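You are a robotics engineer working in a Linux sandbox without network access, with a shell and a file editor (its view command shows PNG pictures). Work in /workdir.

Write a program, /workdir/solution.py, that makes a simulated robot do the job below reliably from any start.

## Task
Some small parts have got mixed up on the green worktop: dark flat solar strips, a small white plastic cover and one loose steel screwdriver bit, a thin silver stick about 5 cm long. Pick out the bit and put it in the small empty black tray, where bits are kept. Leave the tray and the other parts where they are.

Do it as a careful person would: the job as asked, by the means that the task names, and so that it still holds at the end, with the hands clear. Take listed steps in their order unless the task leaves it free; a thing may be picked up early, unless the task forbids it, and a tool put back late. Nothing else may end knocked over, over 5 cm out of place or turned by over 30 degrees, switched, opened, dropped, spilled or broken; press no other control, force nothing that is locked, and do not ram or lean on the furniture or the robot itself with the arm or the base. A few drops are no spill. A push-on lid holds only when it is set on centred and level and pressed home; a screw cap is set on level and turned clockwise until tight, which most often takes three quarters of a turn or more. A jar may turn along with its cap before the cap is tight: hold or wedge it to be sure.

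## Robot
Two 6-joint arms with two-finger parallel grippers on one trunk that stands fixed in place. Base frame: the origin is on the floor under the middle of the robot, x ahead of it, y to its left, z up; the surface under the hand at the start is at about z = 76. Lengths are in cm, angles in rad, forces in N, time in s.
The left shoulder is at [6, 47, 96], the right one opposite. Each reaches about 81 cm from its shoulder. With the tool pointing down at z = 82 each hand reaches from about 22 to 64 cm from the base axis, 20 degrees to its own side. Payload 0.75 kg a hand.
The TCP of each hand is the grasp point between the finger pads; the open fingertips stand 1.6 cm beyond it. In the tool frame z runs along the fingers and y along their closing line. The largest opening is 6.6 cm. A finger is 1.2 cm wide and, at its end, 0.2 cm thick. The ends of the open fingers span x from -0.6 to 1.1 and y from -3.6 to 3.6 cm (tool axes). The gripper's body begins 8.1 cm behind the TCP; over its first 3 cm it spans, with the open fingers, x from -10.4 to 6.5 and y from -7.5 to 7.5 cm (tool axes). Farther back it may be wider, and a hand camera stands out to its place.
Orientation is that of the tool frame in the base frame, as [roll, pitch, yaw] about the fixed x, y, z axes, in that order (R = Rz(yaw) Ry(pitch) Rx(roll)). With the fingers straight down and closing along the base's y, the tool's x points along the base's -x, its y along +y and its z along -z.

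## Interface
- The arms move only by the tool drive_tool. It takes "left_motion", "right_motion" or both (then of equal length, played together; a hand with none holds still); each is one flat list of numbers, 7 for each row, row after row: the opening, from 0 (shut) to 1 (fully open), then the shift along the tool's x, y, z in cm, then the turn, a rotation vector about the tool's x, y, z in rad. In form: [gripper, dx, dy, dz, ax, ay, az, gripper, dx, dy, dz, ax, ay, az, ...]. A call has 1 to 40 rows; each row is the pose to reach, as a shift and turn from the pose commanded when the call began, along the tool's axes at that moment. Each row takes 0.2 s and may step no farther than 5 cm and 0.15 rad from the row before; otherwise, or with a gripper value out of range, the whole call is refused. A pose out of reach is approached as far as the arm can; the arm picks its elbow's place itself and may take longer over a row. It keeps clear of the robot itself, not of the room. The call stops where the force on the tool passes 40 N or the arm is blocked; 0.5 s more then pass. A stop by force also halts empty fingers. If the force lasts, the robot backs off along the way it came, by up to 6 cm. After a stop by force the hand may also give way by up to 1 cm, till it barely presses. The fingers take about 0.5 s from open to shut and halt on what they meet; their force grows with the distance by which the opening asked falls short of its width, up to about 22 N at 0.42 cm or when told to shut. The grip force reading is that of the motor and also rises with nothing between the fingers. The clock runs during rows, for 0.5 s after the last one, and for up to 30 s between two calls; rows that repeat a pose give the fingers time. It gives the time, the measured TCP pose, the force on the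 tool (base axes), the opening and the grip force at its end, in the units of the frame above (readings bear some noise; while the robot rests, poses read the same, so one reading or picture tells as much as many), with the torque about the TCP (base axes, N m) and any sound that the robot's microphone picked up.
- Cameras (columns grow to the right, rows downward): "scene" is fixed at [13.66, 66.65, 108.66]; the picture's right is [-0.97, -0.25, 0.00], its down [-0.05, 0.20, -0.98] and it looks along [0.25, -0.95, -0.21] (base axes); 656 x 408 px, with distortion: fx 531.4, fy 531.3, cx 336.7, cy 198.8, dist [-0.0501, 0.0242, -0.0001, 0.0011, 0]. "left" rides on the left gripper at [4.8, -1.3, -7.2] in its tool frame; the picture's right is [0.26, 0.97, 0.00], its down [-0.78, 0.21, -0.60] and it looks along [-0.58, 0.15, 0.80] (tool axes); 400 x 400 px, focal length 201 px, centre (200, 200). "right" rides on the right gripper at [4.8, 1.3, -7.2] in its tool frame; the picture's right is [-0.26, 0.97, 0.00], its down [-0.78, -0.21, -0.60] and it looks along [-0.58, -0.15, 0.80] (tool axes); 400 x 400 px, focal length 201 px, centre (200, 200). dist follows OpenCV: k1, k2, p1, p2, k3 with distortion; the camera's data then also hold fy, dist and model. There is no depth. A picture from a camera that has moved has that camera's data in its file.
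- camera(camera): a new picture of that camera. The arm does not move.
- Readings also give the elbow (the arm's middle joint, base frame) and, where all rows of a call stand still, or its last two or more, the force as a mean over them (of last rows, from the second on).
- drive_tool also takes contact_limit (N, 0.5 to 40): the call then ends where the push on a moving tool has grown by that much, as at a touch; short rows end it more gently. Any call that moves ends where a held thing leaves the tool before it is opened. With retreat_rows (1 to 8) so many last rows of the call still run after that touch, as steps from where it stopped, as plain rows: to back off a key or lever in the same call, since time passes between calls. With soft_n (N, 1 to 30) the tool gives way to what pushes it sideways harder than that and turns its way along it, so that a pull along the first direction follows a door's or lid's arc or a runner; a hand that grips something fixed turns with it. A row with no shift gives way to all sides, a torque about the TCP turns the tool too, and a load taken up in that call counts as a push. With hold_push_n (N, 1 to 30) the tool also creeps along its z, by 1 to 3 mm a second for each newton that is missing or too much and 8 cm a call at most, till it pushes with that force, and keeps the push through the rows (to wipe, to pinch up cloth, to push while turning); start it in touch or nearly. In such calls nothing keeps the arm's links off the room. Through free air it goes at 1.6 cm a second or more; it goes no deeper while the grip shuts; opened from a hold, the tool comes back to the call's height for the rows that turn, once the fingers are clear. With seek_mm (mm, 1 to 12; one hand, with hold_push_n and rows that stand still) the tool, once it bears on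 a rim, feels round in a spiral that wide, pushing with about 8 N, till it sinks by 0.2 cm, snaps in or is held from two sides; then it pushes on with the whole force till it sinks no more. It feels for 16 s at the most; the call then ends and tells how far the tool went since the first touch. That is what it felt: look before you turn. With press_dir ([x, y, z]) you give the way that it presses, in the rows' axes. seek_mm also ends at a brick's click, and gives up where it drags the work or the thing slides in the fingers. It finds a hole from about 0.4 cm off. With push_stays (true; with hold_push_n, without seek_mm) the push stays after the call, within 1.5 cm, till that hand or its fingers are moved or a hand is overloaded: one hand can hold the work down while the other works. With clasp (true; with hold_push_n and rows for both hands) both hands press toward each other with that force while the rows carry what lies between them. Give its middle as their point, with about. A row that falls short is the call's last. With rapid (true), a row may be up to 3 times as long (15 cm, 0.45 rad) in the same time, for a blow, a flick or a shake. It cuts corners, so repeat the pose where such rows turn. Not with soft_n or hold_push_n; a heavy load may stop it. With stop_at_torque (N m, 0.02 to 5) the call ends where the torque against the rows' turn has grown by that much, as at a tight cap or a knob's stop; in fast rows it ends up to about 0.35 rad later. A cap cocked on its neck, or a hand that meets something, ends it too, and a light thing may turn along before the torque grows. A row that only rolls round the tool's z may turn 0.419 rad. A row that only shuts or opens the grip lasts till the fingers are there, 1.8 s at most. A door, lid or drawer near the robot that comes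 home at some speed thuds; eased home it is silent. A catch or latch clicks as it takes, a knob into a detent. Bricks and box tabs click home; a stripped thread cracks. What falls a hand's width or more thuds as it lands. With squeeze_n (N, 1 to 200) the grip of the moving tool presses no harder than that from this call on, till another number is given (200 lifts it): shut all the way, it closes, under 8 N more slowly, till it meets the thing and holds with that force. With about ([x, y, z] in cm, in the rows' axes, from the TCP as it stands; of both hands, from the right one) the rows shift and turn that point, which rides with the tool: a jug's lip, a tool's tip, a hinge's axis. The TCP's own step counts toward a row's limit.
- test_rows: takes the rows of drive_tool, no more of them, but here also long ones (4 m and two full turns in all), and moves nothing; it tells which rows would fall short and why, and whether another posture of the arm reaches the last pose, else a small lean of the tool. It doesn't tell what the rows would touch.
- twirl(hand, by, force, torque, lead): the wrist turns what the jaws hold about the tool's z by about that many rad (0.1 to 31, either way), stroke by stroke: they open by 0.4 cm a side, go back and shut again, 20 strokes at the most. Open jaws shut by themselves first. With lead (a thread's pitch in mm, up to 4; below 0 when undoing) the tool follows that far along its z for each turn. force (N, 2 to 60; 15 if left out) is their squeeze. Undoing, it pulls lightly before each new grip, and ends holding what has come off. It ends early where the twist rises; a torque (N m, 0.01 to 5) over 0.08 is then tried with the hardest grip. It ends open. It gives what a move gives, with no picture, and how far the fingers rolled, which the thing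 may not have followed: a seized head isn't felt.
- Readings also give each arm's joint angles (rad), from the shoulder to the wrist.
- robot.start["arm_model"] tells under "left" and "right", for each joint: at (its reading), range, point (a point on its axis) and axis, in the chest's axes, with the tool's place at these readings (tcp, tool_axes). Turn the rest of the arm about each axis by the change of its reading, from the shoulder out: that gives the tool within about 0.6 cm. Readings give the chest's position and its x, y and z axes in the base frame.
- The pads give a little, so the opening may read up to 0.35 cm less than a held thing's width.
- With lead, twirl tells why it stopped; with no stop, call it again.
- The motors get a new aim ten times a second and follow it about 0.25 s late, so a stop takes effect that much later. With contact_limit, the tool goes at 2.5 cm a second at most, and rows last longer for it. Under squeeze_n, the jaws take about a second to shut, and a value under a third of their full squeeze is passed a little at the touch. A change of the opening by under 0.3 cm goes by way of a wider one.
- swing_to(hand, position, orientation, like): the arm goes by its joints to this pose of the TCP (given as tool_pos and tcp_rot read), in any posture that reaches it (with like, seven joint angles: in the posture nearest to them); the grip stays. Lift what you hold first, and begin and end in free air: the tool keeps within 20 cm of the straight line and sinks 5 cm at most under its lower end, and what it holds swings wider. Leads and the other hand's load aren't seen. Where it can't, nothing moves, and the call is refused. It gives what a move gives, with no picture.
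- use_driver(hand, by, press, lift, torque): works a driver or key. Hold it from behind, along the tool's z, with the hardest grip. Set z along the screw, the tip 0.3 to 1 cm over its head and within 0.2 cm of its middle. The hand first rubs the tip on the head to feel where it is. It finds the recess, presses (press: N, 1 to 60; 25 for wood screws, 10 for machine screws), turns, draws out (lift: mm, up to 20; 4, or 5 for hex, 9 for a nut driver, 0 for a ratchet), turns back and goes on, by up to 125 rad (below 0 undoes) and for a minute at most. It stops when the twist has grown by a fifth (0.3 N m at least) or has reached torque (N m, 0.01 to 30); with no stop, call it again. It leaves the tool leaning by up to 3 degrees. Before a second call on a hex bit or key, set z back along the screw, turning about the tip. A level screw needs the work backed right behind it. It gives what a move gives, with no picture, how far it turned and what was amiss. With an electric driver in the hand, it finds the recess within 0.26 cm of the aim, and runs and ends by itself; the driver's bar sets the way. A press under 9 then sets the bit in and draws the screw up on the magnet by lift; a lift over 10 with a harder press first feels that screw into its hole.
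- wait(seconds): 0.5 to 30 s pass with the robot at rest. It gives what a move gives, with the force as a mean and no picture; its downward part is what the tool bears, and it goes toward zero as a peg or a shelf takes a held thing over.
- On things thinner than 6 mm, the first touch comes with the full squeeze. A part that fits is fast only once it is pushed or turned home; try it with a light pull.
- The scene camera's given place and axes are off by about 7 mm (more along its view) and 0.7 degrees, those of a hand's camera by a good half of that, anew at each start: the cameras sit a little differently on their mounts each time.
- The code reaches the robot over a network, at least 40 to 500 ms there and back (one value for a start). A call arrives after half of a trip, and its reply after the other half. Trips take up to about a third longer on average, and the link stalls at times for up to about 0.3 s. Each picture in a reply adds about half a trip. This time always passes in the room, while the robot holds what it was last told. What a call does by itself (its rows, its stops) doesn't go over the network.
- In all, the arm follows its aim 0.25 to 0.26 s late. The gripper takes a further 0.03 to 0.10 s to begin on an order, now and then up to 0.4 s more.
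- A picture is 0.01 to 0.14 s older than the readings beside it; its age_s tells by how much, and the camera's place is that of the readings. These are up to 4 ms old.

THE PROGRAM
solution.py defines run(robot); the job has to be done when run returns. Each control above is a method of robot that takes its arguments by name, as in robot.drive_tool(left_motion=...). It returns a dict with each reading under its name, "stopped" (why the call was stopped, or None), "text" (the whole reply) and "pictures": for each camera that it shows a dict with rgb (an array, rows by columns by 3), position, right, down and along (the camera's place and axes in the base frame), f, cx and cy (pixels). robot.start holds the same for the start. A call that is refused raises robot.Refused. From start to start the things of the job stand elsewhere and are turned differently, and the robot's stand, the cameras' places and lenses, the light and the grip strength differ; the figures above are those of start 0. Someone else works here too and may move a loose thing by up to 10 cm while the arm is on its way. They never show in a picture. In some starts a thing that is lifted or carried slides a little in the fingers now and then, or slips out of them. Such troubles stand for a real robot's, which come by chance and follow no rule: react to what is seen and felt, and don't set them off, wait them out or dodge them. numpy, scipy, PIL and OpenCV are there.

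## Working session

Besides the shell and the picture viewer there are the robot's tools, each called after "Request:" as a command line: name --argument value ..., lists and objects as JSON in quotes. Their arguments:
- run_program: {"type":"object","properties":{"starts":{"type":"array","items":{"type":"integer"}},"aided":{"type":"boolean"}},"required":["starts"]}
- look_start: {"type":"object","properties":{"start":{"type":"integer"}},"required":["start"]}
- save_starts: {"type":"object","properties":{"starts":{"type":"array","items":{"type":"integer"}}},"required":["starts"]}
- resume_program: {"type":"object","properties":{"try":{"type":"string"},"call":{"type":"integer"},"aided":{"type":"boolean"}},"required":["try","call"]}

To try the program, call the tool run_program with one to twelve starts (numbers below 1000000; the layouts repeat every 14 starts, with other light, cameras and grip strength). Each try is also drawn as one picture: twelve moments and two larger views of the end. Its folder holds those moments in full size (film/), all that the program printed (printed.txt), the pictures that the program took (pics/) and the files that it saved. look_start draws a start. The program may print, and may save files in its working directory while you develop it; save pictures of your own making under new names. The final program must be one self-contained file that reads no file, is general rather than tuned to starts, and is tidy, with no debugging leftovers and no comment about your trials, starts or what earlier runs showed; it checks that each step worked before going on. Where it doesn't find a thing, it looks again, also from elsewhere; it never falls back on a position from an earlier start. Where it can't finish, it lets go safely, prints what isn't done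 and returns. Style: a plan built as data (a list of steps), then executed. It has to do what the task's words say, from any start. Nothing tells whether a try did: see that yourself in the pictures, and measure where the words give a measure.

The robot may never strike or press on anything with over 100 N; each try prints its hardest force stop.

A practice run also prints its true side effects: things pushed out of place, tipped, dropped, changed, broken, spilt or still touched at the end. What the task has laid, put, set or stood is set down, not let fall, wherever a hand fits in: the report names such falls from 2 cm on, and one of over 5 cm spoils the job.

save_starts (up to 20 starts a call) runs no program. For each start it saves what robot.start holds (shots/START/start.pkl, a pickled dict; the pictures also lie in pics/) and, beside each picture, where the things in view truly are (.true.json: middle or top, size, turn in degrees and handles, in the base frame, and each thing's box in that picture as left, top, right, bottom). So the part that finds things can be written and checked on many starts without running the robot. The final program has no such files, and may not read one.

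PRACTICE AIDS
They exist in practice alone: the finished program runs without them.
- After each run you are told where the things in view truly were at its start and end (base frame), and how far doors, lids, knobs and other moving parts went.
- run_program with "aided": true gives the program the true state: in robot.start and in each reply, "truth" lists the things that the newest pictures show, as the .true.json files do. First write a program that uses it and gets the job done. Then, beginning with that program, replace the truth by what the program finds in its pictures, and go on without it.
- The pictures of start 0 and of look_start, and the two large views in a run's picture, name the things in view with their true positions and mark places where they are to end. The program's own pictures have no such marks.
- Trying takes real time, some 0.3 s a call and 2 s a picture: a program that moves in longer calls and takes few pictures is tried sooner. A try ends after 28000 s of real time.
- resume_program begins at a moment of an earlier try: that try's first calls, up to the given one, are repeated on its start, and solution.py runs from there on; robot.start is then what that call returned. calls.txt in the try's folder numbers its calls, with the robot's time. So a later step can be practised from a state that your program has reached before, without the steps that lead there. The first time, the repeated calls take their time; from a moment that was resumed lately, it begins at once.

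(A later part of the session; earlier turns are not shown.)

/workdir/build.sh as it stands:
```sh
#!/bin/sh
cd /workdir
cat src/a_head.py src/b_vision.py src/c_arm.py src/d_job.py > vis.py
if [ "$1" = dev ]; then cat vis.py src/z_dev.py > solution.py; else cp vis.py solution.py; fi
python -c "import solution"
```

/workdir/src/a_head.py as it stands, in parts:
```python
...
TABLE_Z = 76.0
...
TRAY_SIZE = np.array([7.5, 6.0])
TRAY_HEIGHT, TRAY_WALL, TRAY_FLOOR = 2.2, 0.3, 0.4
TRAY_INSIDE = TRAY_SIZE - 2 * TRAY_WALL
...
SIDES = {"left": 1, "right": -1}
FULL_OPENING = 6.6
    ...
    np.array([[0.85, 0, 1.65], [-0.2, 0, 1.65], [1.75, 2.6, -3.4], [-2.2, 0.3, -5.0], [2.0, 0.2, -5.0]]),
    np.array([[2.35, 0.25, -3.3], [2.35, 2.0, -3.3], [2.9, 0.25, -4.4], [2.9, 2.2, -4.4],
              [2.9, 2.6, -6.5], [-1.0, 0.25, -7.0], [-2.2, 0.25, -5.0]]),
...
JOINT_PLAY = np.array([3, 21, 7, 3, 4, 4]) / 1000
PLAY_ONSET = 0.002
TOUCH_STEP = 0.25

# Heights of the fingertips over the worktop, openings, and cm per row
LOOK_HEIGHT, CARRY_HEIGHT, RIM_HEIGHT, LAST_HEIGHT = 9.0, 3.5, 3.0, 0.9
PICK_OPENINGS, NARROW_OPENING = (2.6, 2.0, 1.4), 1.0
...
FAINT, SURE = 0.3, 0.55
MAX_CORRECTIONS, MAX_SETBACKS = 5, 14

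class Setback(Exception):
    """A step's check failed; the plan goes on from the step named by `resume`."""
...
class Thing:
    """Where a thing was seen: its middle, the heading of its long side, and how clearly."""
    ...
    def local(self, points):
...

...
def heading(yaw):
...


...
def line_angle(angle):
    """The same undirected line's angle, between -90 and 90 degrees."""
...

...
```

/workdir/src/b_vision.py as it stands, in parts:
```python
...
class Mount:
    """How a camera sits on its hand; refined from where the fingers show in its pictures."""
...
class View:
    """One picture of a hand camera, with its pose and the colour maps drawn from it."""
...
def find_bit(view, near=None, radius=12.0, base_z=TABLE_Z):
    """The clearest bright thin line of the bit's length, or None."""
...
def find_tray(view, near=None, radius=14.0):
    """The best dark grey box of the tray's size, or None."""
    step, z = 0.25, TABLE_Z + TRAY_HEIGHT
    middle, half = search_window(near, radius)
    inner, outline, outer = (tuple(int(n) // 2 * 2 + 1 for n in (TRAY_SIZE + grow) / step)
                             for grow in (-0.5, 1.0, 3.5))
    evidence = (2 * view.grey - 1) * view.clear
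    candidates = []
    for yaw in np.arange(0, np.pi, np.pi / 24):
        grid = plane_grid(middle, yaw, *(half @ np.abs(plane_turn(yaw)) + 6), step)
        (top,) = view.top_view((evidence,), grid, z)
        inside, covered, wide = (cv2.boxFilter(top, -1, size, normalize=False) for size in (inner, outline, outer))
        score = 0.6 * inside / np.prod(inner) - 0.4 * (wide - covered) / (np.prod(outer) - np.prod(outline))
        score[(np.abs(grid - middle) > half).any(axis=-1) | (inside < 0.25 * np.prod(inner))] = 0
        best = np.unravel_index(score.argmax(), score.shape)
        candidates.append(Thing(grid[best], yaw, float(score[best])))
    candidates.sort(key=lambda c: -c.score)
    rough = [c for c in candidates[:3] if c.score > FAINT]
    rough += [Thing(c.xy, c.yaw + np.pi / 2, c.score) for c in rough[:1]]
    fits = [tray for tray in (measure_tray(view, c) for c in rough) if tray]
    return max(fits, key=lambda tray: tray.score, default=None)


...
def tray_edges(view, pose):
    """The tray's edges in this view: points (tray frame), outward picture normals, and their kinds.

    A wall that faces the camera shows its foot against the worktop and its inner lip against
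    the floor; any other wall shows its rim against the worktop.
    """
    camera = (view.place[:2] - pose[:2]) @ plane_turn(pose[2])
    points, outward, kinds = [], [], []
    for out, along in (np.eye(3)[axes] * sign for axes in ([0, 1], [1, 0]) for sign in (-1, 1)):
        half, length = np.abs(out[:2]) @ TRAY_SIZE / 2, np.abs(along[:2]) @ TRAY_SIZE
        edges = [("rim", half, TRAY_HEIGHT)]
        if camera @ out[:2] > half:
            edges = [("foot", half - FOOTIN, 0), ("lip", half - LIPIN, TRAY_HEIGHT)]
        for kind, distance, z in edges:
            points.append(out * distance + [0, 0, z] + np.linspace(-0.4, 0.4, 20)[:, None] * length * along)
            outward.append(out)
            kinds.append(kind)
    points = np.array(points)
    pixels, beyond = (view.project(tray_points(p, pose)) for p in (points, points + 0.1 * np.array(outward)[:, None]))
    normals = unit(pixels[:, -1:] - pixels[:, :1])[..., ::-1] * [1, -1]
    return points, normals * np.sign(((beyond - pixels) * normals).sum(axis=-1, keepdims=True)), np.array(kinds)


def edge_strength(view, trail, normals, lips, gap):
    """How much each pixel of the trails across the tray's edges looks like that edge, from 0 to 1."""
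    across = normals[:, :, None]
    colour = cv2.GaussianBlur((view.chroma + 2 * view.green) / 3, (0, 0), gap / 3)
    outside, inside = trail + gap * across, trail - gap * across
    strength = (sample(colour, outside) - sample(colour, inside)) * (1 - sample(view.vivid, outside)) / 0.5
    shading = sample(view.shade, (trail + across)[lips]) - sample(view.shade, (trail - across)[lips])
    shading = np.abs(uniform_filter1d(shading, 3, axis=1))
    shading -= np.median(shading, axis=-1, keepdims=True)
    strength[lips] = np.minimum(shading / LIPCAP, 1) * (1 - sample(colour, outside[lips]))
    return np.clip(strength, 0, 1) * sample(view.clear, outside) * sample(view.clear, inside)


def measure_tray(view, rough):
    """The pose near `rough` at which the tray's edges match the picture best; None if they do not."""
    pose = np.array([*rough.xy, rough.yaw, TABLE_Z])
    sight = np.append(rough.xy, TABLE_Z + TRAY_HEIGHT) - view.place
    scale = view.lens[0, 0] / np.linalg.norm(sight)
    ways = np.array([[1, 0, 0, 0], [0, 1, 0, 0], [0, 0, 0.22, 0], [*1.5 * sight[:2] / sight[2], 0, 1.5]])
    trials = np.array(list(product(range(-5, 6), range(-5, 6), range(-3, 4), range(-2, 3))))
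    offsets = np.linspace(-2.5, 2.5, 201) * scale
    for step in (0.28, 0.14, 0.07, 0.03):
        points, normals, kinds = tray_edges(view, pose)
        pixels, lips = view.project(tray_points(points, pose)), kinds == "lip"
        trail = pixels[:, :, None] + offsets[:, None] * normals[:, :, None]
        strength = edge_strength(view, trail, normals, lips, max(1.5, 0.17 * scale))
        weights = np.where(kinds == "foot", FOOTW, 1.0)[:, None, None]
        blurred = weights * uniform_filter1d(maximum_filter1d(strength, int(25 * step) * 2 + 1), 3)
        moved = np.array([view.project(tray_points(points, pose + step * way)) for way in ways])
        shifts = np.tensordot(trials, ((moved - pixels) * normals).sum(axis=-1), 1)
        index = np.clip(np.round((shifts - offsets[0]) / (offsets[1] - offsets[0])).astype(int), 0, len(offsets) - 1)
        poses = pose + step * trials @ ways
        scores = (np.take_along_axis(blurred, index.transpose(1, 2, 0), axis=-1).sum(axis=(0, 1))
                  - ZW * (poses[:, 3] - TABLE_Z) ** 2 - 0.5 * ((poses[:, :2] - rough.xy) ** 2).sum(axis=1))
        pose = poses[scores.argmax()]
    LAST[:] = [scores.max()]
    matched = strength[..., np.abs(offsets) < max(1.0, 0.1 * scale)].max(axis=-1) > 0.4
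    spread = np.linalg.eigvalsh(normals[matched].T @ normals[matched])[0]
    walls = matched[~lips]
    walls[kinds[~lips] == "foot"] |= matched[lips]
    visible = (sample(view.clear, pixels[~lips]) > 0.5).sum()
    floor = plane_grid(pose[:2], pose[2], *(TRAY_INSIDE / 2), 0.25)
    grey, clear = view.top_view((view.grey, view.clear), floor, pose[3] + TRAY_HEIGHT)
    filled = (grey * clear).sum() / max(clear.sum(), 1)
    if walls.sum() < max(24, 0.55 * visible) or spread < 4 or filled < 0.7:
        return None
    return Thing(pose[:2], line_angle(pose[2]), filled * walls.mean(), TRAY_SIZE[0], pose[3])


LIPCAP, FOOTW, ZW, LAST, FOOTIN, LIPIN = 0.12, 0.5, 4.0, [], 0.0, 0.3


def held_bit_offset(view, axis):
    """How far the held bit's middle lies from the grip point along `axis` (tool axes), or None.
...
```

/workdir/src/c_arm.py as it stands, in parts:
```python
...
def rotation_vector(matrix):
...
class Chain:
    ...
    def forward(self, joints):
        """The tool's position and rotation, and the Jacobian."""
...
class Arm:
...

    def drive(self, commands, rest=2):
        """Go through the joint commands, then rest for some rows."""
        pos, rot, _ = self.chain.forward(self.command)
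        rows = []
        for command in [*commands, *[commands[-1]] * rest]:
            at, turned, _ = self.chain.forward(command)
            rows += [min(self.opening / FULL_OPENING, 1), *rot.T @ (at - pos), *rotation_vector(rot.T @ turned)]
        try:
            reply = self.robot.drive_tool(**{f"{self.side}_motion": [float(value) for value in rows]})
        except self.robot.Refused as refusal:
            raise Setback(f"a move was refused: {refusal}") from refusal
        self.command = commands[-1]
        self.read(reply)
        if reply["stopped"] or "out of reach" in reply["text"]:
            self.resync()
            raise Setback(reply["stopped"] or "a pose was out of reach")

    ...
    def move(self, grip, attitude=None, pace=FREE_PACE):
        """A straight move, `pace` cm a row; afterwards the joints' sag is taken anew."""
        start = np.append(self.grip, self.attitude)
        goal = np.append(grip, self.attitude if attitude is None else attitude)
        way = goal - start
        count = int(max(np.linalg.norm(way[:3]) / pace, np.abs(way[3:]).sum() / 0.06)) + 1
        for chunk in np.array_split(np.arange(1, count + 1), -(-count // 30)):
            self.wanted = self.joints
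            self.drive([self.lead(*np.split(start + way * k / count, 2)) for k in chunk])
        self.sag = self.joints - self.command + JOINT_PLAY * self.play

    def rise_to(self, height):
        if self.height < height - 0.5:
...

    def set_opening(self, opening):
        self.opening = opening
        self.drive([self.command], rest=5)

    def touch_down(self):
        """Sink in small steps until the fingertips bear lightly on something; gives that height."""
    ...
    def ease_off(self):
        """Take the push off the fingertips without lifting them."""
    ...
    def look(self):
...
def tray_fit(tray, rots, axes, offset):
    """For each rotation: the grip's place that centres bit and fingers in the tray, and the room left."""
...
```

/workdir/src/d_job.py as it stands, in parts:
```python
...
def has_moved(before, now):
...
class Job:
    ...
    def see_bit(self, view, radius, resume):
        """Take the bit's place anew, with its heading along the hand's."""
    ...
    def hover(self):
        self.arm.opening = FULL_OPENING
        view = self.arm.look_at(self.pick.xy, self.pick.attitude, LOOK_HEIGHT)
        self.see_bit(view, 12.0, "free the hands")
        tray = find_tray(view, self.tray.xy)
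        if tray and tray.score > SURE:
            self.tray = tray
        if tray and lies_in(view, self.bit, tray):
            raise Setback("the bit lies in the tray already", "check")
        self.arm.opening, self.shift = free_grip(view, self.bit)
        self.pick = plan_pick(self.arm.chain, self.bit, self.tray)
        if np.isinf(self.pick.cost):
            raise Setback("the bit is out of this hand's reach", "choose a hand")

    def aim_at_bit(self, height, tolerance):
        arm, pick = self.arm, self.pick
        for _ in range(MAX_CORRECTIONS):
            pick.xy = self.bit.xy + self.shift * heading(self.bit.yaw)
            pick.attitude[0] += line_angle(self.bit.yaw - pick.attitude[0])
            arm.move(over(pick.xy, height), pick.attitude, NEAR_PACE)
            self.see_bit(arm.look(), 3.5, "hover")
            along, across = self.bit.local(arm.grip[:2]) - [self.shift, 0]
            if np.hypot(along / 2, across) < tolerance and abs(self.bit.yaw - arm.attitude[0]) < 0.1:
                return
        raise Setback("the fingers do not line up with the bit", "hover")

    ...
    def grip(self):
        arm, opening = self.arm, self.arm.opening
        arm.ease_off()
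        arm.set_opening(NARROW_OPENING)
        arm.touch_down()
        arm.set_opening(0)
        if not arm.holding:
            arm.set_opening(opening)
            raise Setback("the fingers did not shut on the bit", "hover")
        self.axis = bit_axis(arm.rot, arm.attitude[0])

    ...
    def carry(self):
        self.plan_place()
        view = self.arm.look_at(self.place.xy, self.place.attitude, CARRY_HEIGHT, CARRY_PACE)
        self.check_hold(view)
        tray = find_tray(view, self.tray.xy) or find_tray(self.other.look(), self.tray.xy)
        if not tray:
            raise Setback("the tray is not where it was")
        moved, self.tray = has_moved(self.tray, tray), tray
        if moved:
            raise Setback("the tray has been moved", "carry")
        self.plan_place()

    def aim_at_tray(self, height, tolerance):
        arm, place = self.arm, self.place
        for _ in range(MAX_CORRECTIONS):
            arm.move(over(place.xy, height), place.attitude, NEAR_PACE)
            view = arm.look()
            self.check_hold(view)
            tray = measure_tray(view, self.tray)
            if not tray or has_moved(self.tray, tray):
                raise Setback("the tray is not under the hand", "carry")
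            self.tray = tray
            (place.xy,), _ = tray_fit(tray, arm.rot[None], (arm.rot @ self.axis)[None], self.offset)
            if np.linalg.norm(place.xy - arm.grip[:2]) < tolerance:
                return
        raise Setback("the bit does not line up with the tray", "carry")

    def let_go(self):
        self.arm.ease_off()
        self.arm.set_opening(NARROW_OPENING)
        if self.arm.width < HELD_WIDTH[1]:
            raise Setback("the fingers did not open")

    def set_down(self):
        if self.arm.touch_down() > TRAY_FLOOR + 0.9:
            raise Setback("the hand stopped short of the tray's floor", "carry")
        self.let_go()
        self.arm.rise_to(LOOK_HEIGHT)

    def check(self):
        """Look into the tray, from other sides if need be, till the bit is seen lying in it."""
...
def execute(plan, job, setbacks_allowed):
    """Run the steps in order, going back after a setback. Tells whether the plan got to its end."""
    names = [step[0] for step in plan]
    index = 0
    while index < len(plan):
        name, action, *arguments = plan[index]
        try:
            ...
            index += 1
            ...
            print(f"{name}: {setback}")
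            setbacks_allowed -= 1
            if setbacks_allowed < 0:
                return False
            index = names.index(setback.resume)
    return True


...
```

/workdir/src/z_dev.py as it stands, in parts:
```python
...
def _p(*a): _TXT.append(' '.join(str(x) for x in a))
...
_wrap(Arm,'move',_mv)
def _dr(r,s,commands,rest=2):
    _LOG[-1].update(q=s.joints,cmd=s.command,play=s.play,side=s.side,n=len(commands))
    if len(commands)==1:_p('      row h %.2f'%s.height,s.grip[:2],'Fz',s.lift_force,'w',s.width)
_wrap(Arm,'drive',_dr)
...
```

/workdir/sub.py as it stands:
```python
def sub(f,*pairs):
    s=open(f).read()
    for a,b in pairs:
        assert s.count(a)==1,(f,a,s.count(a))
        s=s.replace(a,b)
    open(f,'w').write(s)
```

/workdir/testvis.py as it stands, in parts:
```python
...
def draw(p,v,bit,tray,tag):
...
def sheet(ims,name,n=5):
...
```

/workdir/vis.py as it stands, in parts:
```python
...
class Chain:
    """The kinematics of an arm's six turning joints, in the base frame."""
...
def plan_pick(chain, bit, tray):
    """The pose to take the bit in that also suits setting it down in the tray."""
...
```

View /workdir/pics/sheet.png

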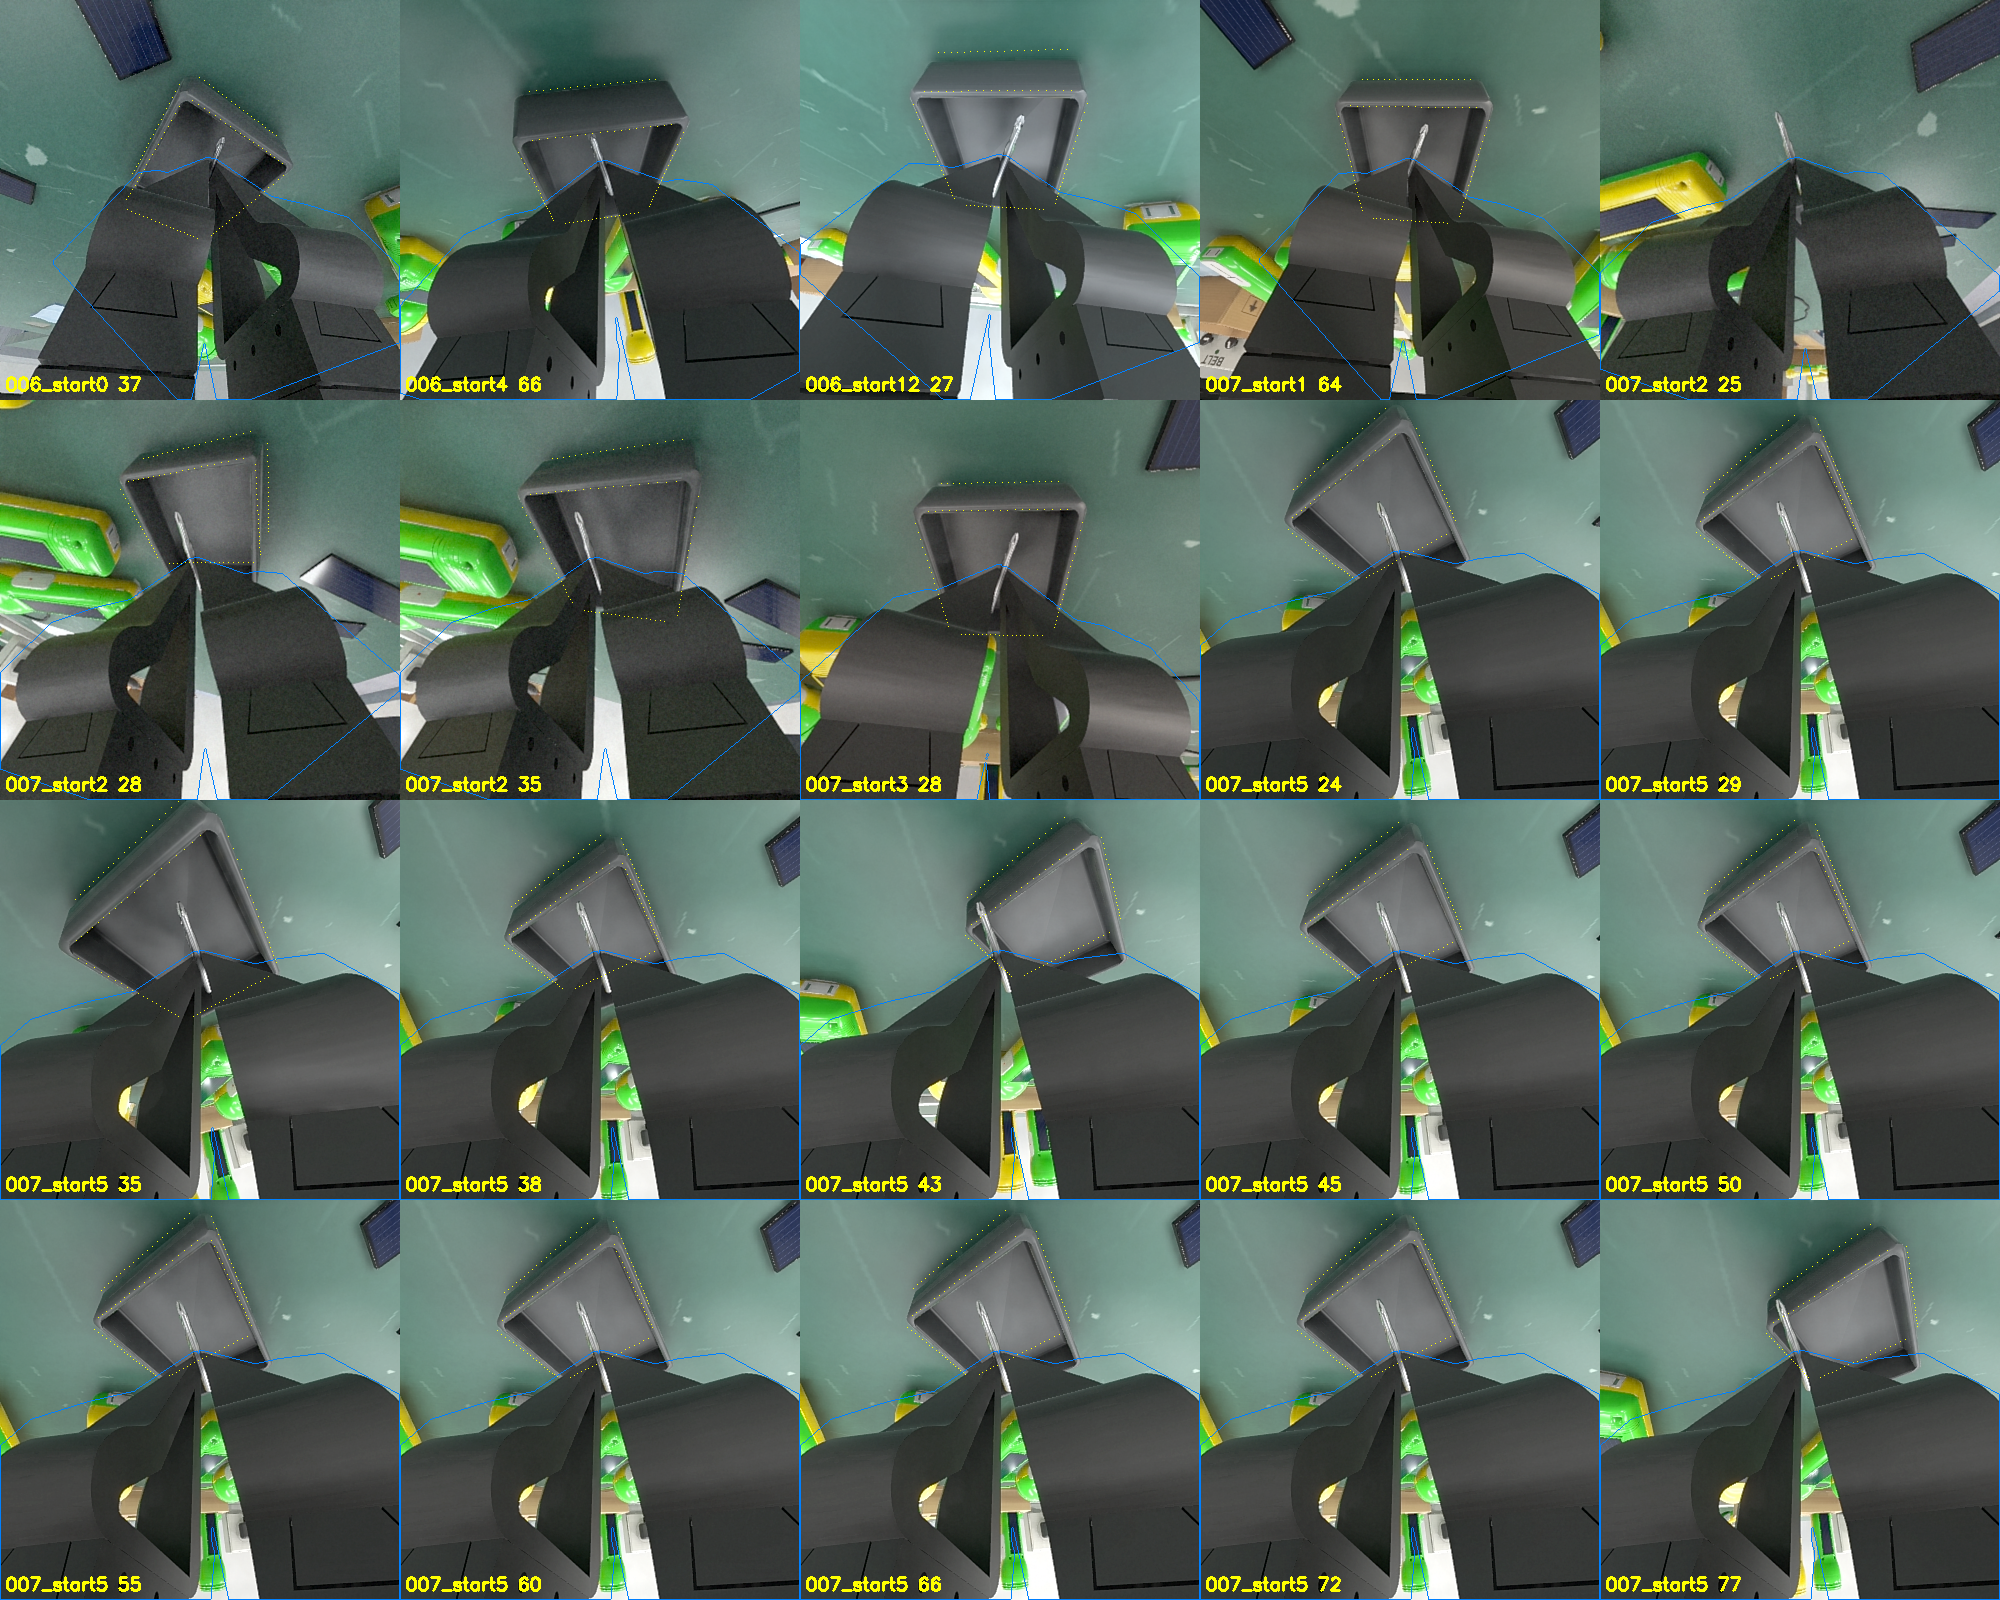

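```bash
cd /workdir && python - <<'E'
from sub import sub
sub('src/b_vision.py',
('[("foot", half - FOOTIN, 0), ("lip", half - LIPIN, TRAY_HEIGHT)]','[("foot", half - TRAY_ROUNDING, 0), ("lip", half - TRAY_WALL, TRAY_HEIGHT)]'),
('LIPCAP, FOOTW, ZW, LAST, FOOTIN, LIPIN = 0.12, 0.5, 4.0, [], 0.0, 0.3\n\n\n',''),
('shading / LIPCAP','shading / 0.12'),('FOOTW, 1.0','0.5, 1.0'),
("    LAST[:] = [scores.max()]\n",""),
("""        scores = (np.take_along_axis(blurred, index.transpose(1, 2, 0), axis=-1).sum(axis=(0, 1))
                  - ZW * (poses[:, 3] - TABLE_Z) ** 2 - 0.5 * ((poses[:, :2] - rough.xy) ** 2).sum(axis=1))
        pose = poses[scores.argmax()]
""","""        support = np.take_along_axis(blurred, index.transpose(1, 2, 0), axis=-1).sum(axis=(0, 1))
        doubt = (poses - first) ** 2 @ [0.5, 0.5, 0, 4] + 1e3 * (np.abs(poses[:, 3] - TABLE_Z) > 0.9)
        pose = poses[(support - doubt).argmax()]
"""),
("    pose = np.array([*rough.xy, rough.yaw, TABLE_Z])\n    sight","    pose = first = np.array([*rough.xy, rough.yaw, TABLE_Z])\n    sight"),
("    return Thing(pose[:2], line_angle(pose[2]), filled * walls.mean(), TRAY_SIZE[0], pose[3])",
 "    score = filled * (walls.sum() - 0.7 * max(visible - walls.sum(), 0)) / walls.size\n    return Thing(pose[:2], line_angle(pose[2]), score, TRAY_SIZE[0], pose[3])"))
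sub('src/a_head.py',("TRAY_HEIGHT, TRAY_WALL, TRAY_FLOOR = 2.2, 0.3, 0.4","TRAY_HEIGHT, TRAY_WALL, TRAY_FLOOR, TRAY_ROUNDING = 2.2, 0.35, 0.4, 0.25"))
E
./build.sh dev && python ttray.py 006_start0 006_start4 006_start12 007_start1 007_start2 007_start3 007_start5 007_start6 007_start7; cp pics/sheet.png pics/b.png; python testvis.py 0 28 | cut -d'|' -f3 | paste - - | cat -n
```

```text
006_start0 25c:[-0.2  0.1] 0 s0.60 z-0.2 | 28c:[-0.4  0.2] 0 s0.68 z-0.2 | 30c:[-0.2  0.2] -0 s0.55 z-0.2 | 33a:[-0.2  0.1] 1 s0.67 z-0.3 | 35a:[-0.2  0.1] 0 s0.58 z-0.2 | 37e:[-0.2  0.1] -0 s0.52 z-0.1 | 49c:[0.2 0.1] 1 s0.81 z-0.4
006_start4 62c:[-0.3 -0.1] 0 s0.72 z-0.4 | 64a:[-0.3 -0. ] 0 s0.72 z-0.5 | 66e:[-0.2 -0. ] 0 s0.44 z-0.3 | 77c:[-0.3 -0.5] 0 s0.93 z-0.3
006_start12 23c:[-0.1  0.2] -0 s0.81 z-0.4 | 25a:[-0.2  0.1] -0 s0.70 z-0.2 | 27e:[-0.1  0.1] -0 s0.56 z-0.2 | 40c:[0.1 0.4] -0 s0.98 z-0.3
007_start1 60c:[-0.2  0.1] -1 s0.60 z-0.1 | 62a:[-0.2  0. ] -0 s0.66 z-0.1 | 64e:[-0.1  0.1] 0 s0.52 z-0.1 | 74c:[-0.2  0.3] -1 s0.97 z-0.5
007_start2 25c:NONE | 28c:[-0.  -0.5] -0 s0.66 z-0.0 | 31a:[-0.1 -0.3] 0 s0.70 z0.1 | 33a:[ 0.  -0.2] -0 s0.59 z-0.1 | 35e:[-0.  -0.2] -0 s0.45 z-0.1 | 38c:[-0.1 -0.3] 0 s0.63 z-0.1 | 40a:[ 0.1 -0.2] 0 s0.61 z-0.1 | 42e:[ 0.1 -0.1] -0 s0.49 z-0.2 | 45c:[ 0.  -0.3] 0 s0.55 z0.0 | 47a:[ 0.1 -0.3] -0 s0.62 z-0.0 | 49e:[ 0.  -0.2] 0 s0.45 z-0.0 | 52c:[ 0.1 -0.2] -1 s0.58 z-0.1 | 54a:[ 0.1 -0.2] -0 s0.59 z-0.2 | 56e:[-0.  -0.1] 0 s0.47 z-0.2
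007_start3 24c:[-0.3 -0. ] 0 s0.67 z-0.1 | 26a:[-0.2  0. ] -1 s0.65 z-0.0 | 28e:[-0.2  0. ] -1 s0.54 z-0.1 | 38c:[-0.2 -0.4] -1 s0.93 z-0.4
007_start5 24c:[-0.1 -0.1] -0 s0.63 z-0.1 | 27c:[-0.2 -0.1] -1 s0.54 z0.2 | 29c:[-0.3 -0.2] 1 s0.62 z0.0 | 31a:[-0.1 -0.2] -1 s0.66 z0.1 | 33a:[-0.2 -0.3] -1 s0.61 z0.1 | 35e:[-0.1 -0.2] -0 s0.58 z-0.1 | 38c:[-0.4 -0.2] 1 s0.58 z0.1 | 41a:[-0.3 -0.3] 0 s0.56 z0.1 | 43c:[-0.3 -0.1] 0 s0.54 z0.2 | 45c:[-0.4 -0.1] 1 s0.61 z0.1 | 48c:[-0.3 -0.2] 1 s0.51 z0.1 | 50c:[-0.4 -0.2] 1 s0.63 z0.1 | 53c:[-0.2  0. ] -0 s0.53 z0.0 | 55c:[-0.4 -0.2] 0 s0.63 z0.2
007_start6 27c:[-0.3  0.1] -1 s0.48 z-0.3 | 29a:[-0.1  0.2] 0 s0.60 z-0.2 | 31e:[-0.1  0.1] -1 s0.51 z-0.1 | 42c:[-0.2  0.5] -0 s0.91 z-0.5
007_start7 26c:[-0.2  0.1] -1 s0.74 z-0.4 | 28a:[-0.2  0. ] -0 s0.60 z-0.2 | 30e:[-0.2 -0. ] -0 s0.57 z-0.2 | 40c:[-0.3  0.1] 1 s0.94 z-0.3
72 1
     1	 tray BAD [-24.92   4.85] -17d s0.17 L7.5 z0.1 	 tray [-0.47 -0.73] 7d s0.99 L7.5 z-0.8 
     2	 tray [-0.88  0.78] 1d s0.64 L7.5 z0.0 	 tray [ 1.04 -0.4 ] 3d s0.98 L7.5 z-0.1 
     3	 tray none 	 tray [ 0.85 -0.3 ] 2d s0.89 L7.5 z-0.2 
     4	 tray [-1.06  0.12] -2d s0.74 L7.5 z0.1 	 tray none 
     5	 tray none 	 tray [ 0.2  -2.19] -6d s0.47 L7.5 z0.0 
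     6	 tray none 	 tray none 
     7	 tray [-2.02  1.72] -4d s0.88 L7.5 z-0.9 	 tray [ 0.32 -1.42] 3d s0.83 L7.5 z-0.1 
     8	 tray [-1.53  0.49] -4d s0.97 L7.5 z-0.3 	 tray [ 0.43 -0.71] -1d s0.48 L7.5 z-0.1 
     9	 tray [0.12 0.24] -8d s0.86 L7.5 z-0.7 	 tray [-1.64  0.63] 5d s0.67 L7.5 z-0.1 
    10	 tray [-1.   -0.43] -2d s0.86 L7.5 z-0.4 	 tray [-0.73  0.64] 2d s0.88 L7.5 z-0.1 
    11	 tray [-1.67  0.19] 2d s0.57 L7.5 z-0.1 	 tray [-0.22 -0.43] 3d s0.62 L7.5 z-0.2 
    12	 tray [-0.74 -1.14] -2d s0.82 L7.5 z-0.2 	 tray none 
    13	 tray none 	 tray none 
    14	 tray none 	 tray none 
    15	 tray BAD [-24.27   4.56] -17d s0.19 L7.5 z-0.0 	 tray [ 0.17 -0.79] 6d s0.97 L7.5 z-0.9 
    16	 tray [-1.06  0.88] 1d s0.67 L7.5 z-0.1 	 tray [2.16 1.02] 2d s0.60 L7.5 z0.5 
    17	 tray none 	 tray [ 1.03 -0.53] 4d s0.89 L7.5 z-0.3 
    18	 tray [-0.85 -0.72] -1d s0.96 L7.5 z-0.2 	 tray none 
    19	 tray [2.25 0.6 ] -2d s0.71 L7.5 z0.0 	 tray BAD [-26.14 -11.43] 83d s0.13 L7.5 z-0.0 
    20	 tray BAD [-27.87   6.42] 84d s0.19 L7.5 z0.0 	 tray BAD [-23.5   -6.31] -50d s0.13 L7.5 z-0.0 
    21	 tray [-2.34  2.14] -5d s0.47 L7.5 z-0.0 	 tray [ 0.17 -1.16] 4d s0.63 L7.5 z-0.2 
    22	 tray [-1.53  0.51] -5d s0.97 L7.5 z-0.2 	 tray [-0.17  0.33] -89d s0.37 L7.5 z0.0 
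    23	 tray [-0.06 -0.02] -9d s0.78 L7.5 z-0.8 	 tray [-1.75  1.36] 3d s0.94 L7.5 z-0.1 
    24	 tray [-1.41 -0.39] 1d s0.45 L7.5 z-0.1 	 tray [-0.79  0.37] 3d s0.81 L7.5 z-0.3 
    25	 tray [-0.87 -0.23] 4d s0.69 L7.5 z-0.2 	 tray [-0.67 -0.46] 2d s1.00 L7.5 z-0.4 
    26	 tray [-0.86 -1.07] -1d s0.71 L7.5 z-0.1 	 tray none 
    27	 tray BAD [-30.69   5.26] -77d s0.17 L7.5 z0.2 	 tray none 
    28	 tray [-0.15  0.33] -4d s0.70 L7.5 z0.0 	 tray [ 0.59 -0.77] 88d s0.37 L7.5 z-0.1 
```

```bash
cd /workdir && python - <<'E'
from sub import sub
sub('src/b_vision.py',
("""    if walls.sum() < max(24, 0.55 * visible) or spread < 4 or filled < 0.7:
        return None
    score = filled * (walls.sum() - 0.7 * max(visible - walls.sum(), 0)) / walls.size
""","""    score = filled * (walls.sum() - 0.7 * max(visible - walls.sum(), 0)) / walls.size
    if score < FAINT or spread < 4 or filled < 0.7:
        return None
"""))
E
./build.sh dev; cat > tbit.py <<'E'
import pickle,sys
from testvis import *
ims=[]
for run in sys.argv[1:]:
    L=pickle.load(open('runs/'+run+'/log.pkl','rb'));ref=None;out=[]
    for i,e in enumerate(L):
        if e['call']!='camera':continue
        d=[t for k,t in e.get('det',[]) if t and k=='find_bit']
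        if e['step']=='hover' and d: ref=d[0]
        if e['step'] in('aim at the bit','straddle the bit','touch the worktop'):
            h=e['side'];p=e['r']['pictures'][h];m=Mount(h);m.place=e['mount'];v=View(p,m,e['width'])
            b=find_bit(v,ref['xy'],3.5)
            out.append(f"{i+1}{e['step'][0]} w{e['width']:.1f}:"+(f"{(b.xy-ref['xy']).round(1)} s{b.score:.2f} L{b.length:.1f}" if b else 'NONE'))
            if not b or b.length<4.7 or e['width']<2.2: ims.append(draw(p,v,b,None,f'{run} {i+1}'))
    print(run,' | '.join(out))
if ims:sheet(ims[:20],'pics/sheet.png')
E
python tbit.py 007_start1 007_start2 007_start3 007_start5 007_start6 007_start7
```

```text
007_start1 9a w2.6:[ 0.2 -0.1] s1.00 L5.0 | 11s w2.6:[ 0.3 -0.1] s1.00 L5.0 | 17t w2.6:[ 0.3 -0.1] s1.00 L5.0 | 30a w1.4:[ 0.2 -0.1] s1.00 L4.8 | 32s w1.4:[-0.1 -0.1] s0.94 L4.2 | 38t w1.5:[-0.3 -0.1] s0.80 L3.6 | 43a w2.6:[ 0.3 -0. ] s1.00 L5.0 | 45s w2.6:[ 0.4 -0.1] s0.99 L5.0 | 51t w2.6:[ 0.4 -0.1] s0.99 L5.0
007_start2 9a w2.6:[-0.2  0.1] s0.98 L5.2 | 11s w2.6:[-0.2  0.2] s0.94 L5.3 | 16t w2.6:[-0.3  0.2] s1.00 L5.3
007_start3 9a w2.6:[ 0.2 -0. ] s1.00 L5.1 | 11s w2.6:[ 0.3 -0. ] s1.00 L5.1 | 16t w2.5:[ 0.3 -0. ] s1.00 L5.1
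007_start5 9a w2.6:[-0.  -0.2] s1.00 L5.4 | 11s w2.6:[ 0.  -0.3] s1.00 L5.5 | 15t w2.5:[ 0.1 -0.3] s1.00 L5.5
007_start6 9a w2.6:[ 0.1 -0.3] s1.00 L5.0 | 11s w2.6:[ 0.1 -0.4] s0.95 L5.1 | 18t w2.6:[ 0.2 -0.5] s1.00 L5.0
007_start7 9a w2.6:[ 0.1 -0.1] s0.99 L5.0 | 11s w2.6:[ 0.1 -0.2] s0.94 L5.1 | 17t w2.6:[ 0.1 -0.2] s1.00 L5.0
```

View /workdir/pics/sheet.png

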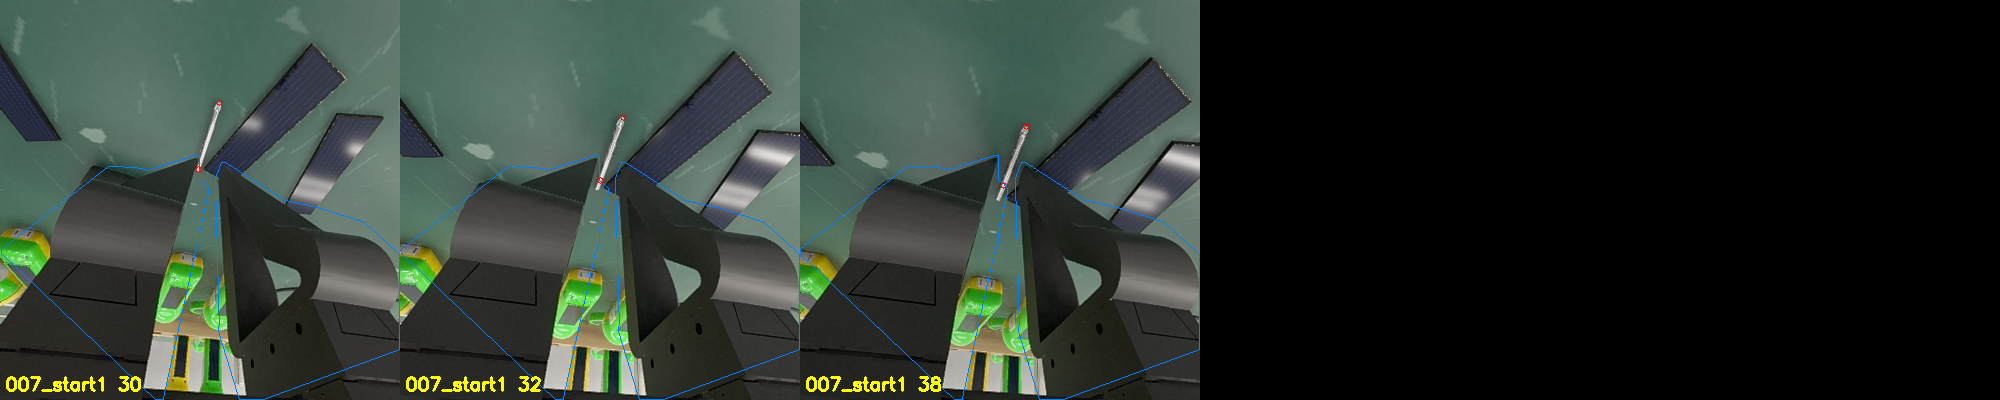

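```bash
cd /workdir && python - <<'E'
from sub import sub
sub('src/a_head.py',
("[[2.35, 0.25, -3.3], [2.35, 2.0, -3.3], [2.9, 0.25, -4.4], [2.9, 2.2, -4.4],","[[2.35, 0.8, -3.3], [2.35, 2.0, -3.3], [2.9, 0.8, -4.4], [2.9, 2.2, -4.4],"),
("TOUCH_STEP = 0.25\n","TOUCH_STEP, FINGER_STEP = 0.25, 0.32\nBEARING_FORCE = 10.0\n"),
("MAX_CORRECTIONS, MAX_SETBACKS = 5, 14","MAX_CORRECTIONS, MAX_SETBACKS, MAX_REPEATS = 5, 16, 3"))
sub('src/c_arm.py',
('''    def drive(self, commands, rest=2):
        """Go through the joint commands, then rest for some rows."""
        pos, rot, _ = self.chain.forward(self.command)
        rows = []
        for command in [*commands, *[commands[-1]] * rest]:
            at, turned, _ = self.chain.forward(command)
            rows += [min(self.opening / FULL_OPENING, 1), *rot.T @ (at - pos), *rotation_vector(rot.T @ turned)]
''','''    def drive(self, commands, openings=()):
        """Go through the joint commands, and through the openings if any are given; then rest."""
        pos, rot, _ = self.chain.forward(self.command)
        rows = []
        for index, command in enumerate([*commands, commands[-1], commands[-1]]):
            opening = openings[index] if index < len(openings) else self.opening
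            at, turned, _ = self.chain.forward(command)
            rows += [min(opening / FULL_OPENING, 1), *rot.T @ (at - pos), *rotation_vector(rot.T @ turned)]
'''),
('''        self.sag = self.joints - self.command + JOINT_PLAY * self.play

''','''        if self.grip[2] > goal[2] + 0.5 and self.lift_force > BEARING_FORCE:
            raise Setback("the hand bears on something")
        self.sag = self.joints - self.command + JOINT_PLAY * self.play

'''),
('''    def set_opening(self, opening):
        self.opening = opening
        self.drive([self.command], rest=5)
''','''    def open_to(self, opening):
        self.opening = opening
        self.drive([self.command] * 4)

    def close_to(self, opening):
        """Close in small steps, so that the fingers nudge a light part and do not flick it."""
        count = max(int((self.opening - opening) / FINGER_STEP), 1)
        openings = np.linspace(self.opening, opening, count + 1)[1:].repeat(3)
        self.opening = opening
        self.drive([self.command] * len(openings), openings)
'''))
sub('src/d_job.py',
('''        self.arm.opening = FULL_OPENING
        view''','''        self.arm.rise_to(LOOK_HEIGHT)
        self.arm.opening = FULL_OPENING
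        view'''),
('''        self.see_bit(arm.look(), 3.5, "hover")
        along, across = self.bit.local(arm.grip[:2])
''','''        along, across = self.bit.local(arm.grip[:2])
'''),
('''        arm, opening = self.arm, self.arm.opening
        arm.ease_off()
        arm.set_opening(NARROW_OPENING)
        arm.touch_down()
        arm.set_opening(0)
        if not arm.holding:
            arm.set_opening(opening)
''','''        """Half close, find the worktop again with both tips, and shut with no push on it."""
        arm = self.arm
        arm.ease_off()
        arm.close_to(NARROW_OPENING)
        arm.touch_down()
        arm.ease_off()
        arm.close_to(0)
        if not arm.holding:
            arm.open_to(PICK_OPENINGS[-1])
'''),
("self.arm.set_opening(NARROW_OPENING)","self.arm.open_to(NARROW_OPENING)"),
('''        tray = find_tray(view, self.tray.xy) or find_tray(self.other.look(), self.tray.xy)
        if not tray:
            raise Setback("the tray is not where it was")
        moved, self.tray = has_moved(self.tray, tray), tray
''','''        below = find_tray(view, self.tray.xy)
        tray = below or find_tray(self.other.look(), self.tray.xy)
        if not tray:
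            raise Setback("the tray is not where it was")
        moved, self.tray = not below or has_moved(self.tray, tray), tray
'''),
('''            (place.xy,), _ = tray_fit(tray, arm.rot[None], (arm.rot @ self.axis)[None], self.offset)
''','''            (place.xy,), (room,) = tray_fit(tray, arm.rot[None], (arm.rot @ self.axis)[None], self.offset)
            if room < 0.15:
                raise Setback("bit and fingers do not fit in this way", "carry")
'''),
('''    """Run the steps in order, going back after a setback. Tells whether the plan got to its end."""
    names = [step[0] for step in plan]
    index = 0
''','''    """Run the steps in order; tells whether the plan got to its end.

    A setback goes back to the step it names, or to the beginning if the same step keeps failing.
    """
    names = [step[0] for step in plan]
    index, setbacks = 0, []
'''),
('''            setbacks_allowed -= 1
            if setbacks_allowed < 0:
                return False
            index = names.index(setback.resume)
''','''            setbacks.append(name)
            if len(setbacks) > setbacks_allowed:
                return False
            index = names.index(setback.resume) if setbacks.count(name) % MAX_REPEATS else 0
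'''))
sub('src/z_dev.py',("def _dr(r,s,commands,rest=2):","def _dr(r,s,commands,openings=()):"),("if len(commands)==1:_p(","if commands[0] is commands[-1]:_p("))
E
./build.sh dev; python tbit.py 007_start1; cat tplan.py
```

```text
007_start1 9a w2.6:[ 0.2 -0.1] s1.00 L5.0 | 11s w2.6:[ 0.3 -0.1] s1.00 L5.0 | 17t w2.6:[ 0.3 -0.1] s1.00 L5.0 | 30a w1.4:[ 0.2 -0.1] s1.00 L4.8 | 32s w1.4:[ 0.2 -0.1] s0.99 L4.6 | 38t w1.5:[ 0.4 -0.1] s0.99 L4.9 | 43a w2.6:[ 0.3 -0. ] s1.00 L5.0 | 45s w2.6:[ 0.4 -0.1] s0.99 L5.0 | 51t w2.6:[ 0.4 -0.1] s0.99 L5.0
from testvis import *
s=pickle.load(open('shots/0/start.pkl','rb'));C={h:Chain(s,h) for h in SIDES}
for i in range(14):
    T={}
    for j in range(i,60,14):
      for c in('scene','left','right'): T.update({t['name']:t for t in json.load(open(f'shots/{j}/pics/000_{c}.true.json'))['things']})
    bit=Thing(np.array(T['spare bit']['centre'][:2]),0.,1,5);tray=Thing(np.array(T['bit box']['centre'][:2]),line_angle(np.radians(T['bit box']['yaw'])),1)
    for h in C:
        t0=time.time();p=plan_pick(C[h],bit,tray);t1=time.time()-t0
        if not np.isfinite(p.cost): print(i,h,'no');continue
        R=tool_rotation(p.attitude);ax=bit_axis(R,p.attitude[0]);q=plan_place(C[h],tray,ax,0,p.attitude[0]);Q=tool_rotation(q.attitude)
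        print(i,h,bit.xy,tray.xy,round(np.degrees(tray.yaw)),'pick',np.degrees(p.attitude).round(),round(p.cost,2),round(C[h].stretch(over(bit.xy,0),R),1),'place',np.degrees(q.attitude).round(),q.xy-tray.xy,round(C[h].stretch(over(q.xy,.4),Q),1),tray_fit(tray,Q[None],(Q@ax)[None],0)[1],round(t1,2))
```

```bash
cd /workdir && cat > treach.py <<'E'
from testvis import *
s=pickle.load(open('shots/0/start.pkl','rb'));C={h:Chain(s,h) for h in SIDES}
rng=np.random.default_rng(0);bad=[];n=0
def ok(bit,tray):
    out=[]
    for h in C:
        p=plan_pick(C[h],bit,tray);out.append(p.cost)
    return out
for i in range(14):
    T={}
    for j in range(i,60,14):
      for c in('scene','left','right'): T.update({t['name']:t for t in json.load(open(f'shots/{j}/pics/000_{c}.true.json'))['things']})
    B=np.array(T['spare bit']['centre'][:2]);Y=np.array(T['bit box']['centre'][:2]);yy=line_angle(np.radians(T['bit box']['yaw']))
    print(i,B,Y,np.array(ok(Thing(B,0.,1,5),Thing(Y,yy,1))))
    for k in range(12):
        d=heading(k*np.pi/3)*9
        bit=Thing(B+d*(k<6),rng.uniform(-.6,.6)*(k<6),1,5);tray=Thing(Y+d*(k>=6),yy,1)
        c=ok(bit,tray);n+=1
        if min(c)>20: print('   ',bit.xy,round(bit.yaw,1),tray.xy,np.array(c));bad.append(1)
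print(len(bad),n)
E
time python treach.py
```

```text
0 [38.5  2. ] [46.3  6.8] [0.98 5.52]
1 [33.5  2. ] [41.7  0.9] [1.09 1.48]
2 [38.5 -3. ] [46.5 -7.7] [3.94 1.14]
3 [38.5  7. ] [48.4 14.7] [ 0.78 22.7 ]
4 [38.5 -3. ] [48.  -1.2] [2.99 1.69]
5 [38.5 -3. ] [47.1 -3. ] [5.   1.25]
6 [33.5  7. ] [41.5  1.6] [1.02 2.9 ]
7 [33.5  2. ] [43.4 14. ] [ 0.82 20.42]
8 [33.5 -3. ] [ 42.5 -17.9] [20.62  0.91]
9 [33.5 -3. ] [ 43.1 -10.5] [5.08 0.99]
10 [33.5 -3. ] [43.   0.7] [1.32 1.47]
11 [38.5  7. ] [48.4 17. ] [ 0.75 22.7 ]
12 [43.5  2. ] [52.1  7.1] [ 1.34 21.78]
    [48.   -5.79] 0.4 [52.1  7.1] [  inf 20.61]
13 [38.5  2. ] [47.3  5.9] [1.27 4.11]
1 168
real	0m35.720s
user	0m33.124s
sys	0m2.762s
```

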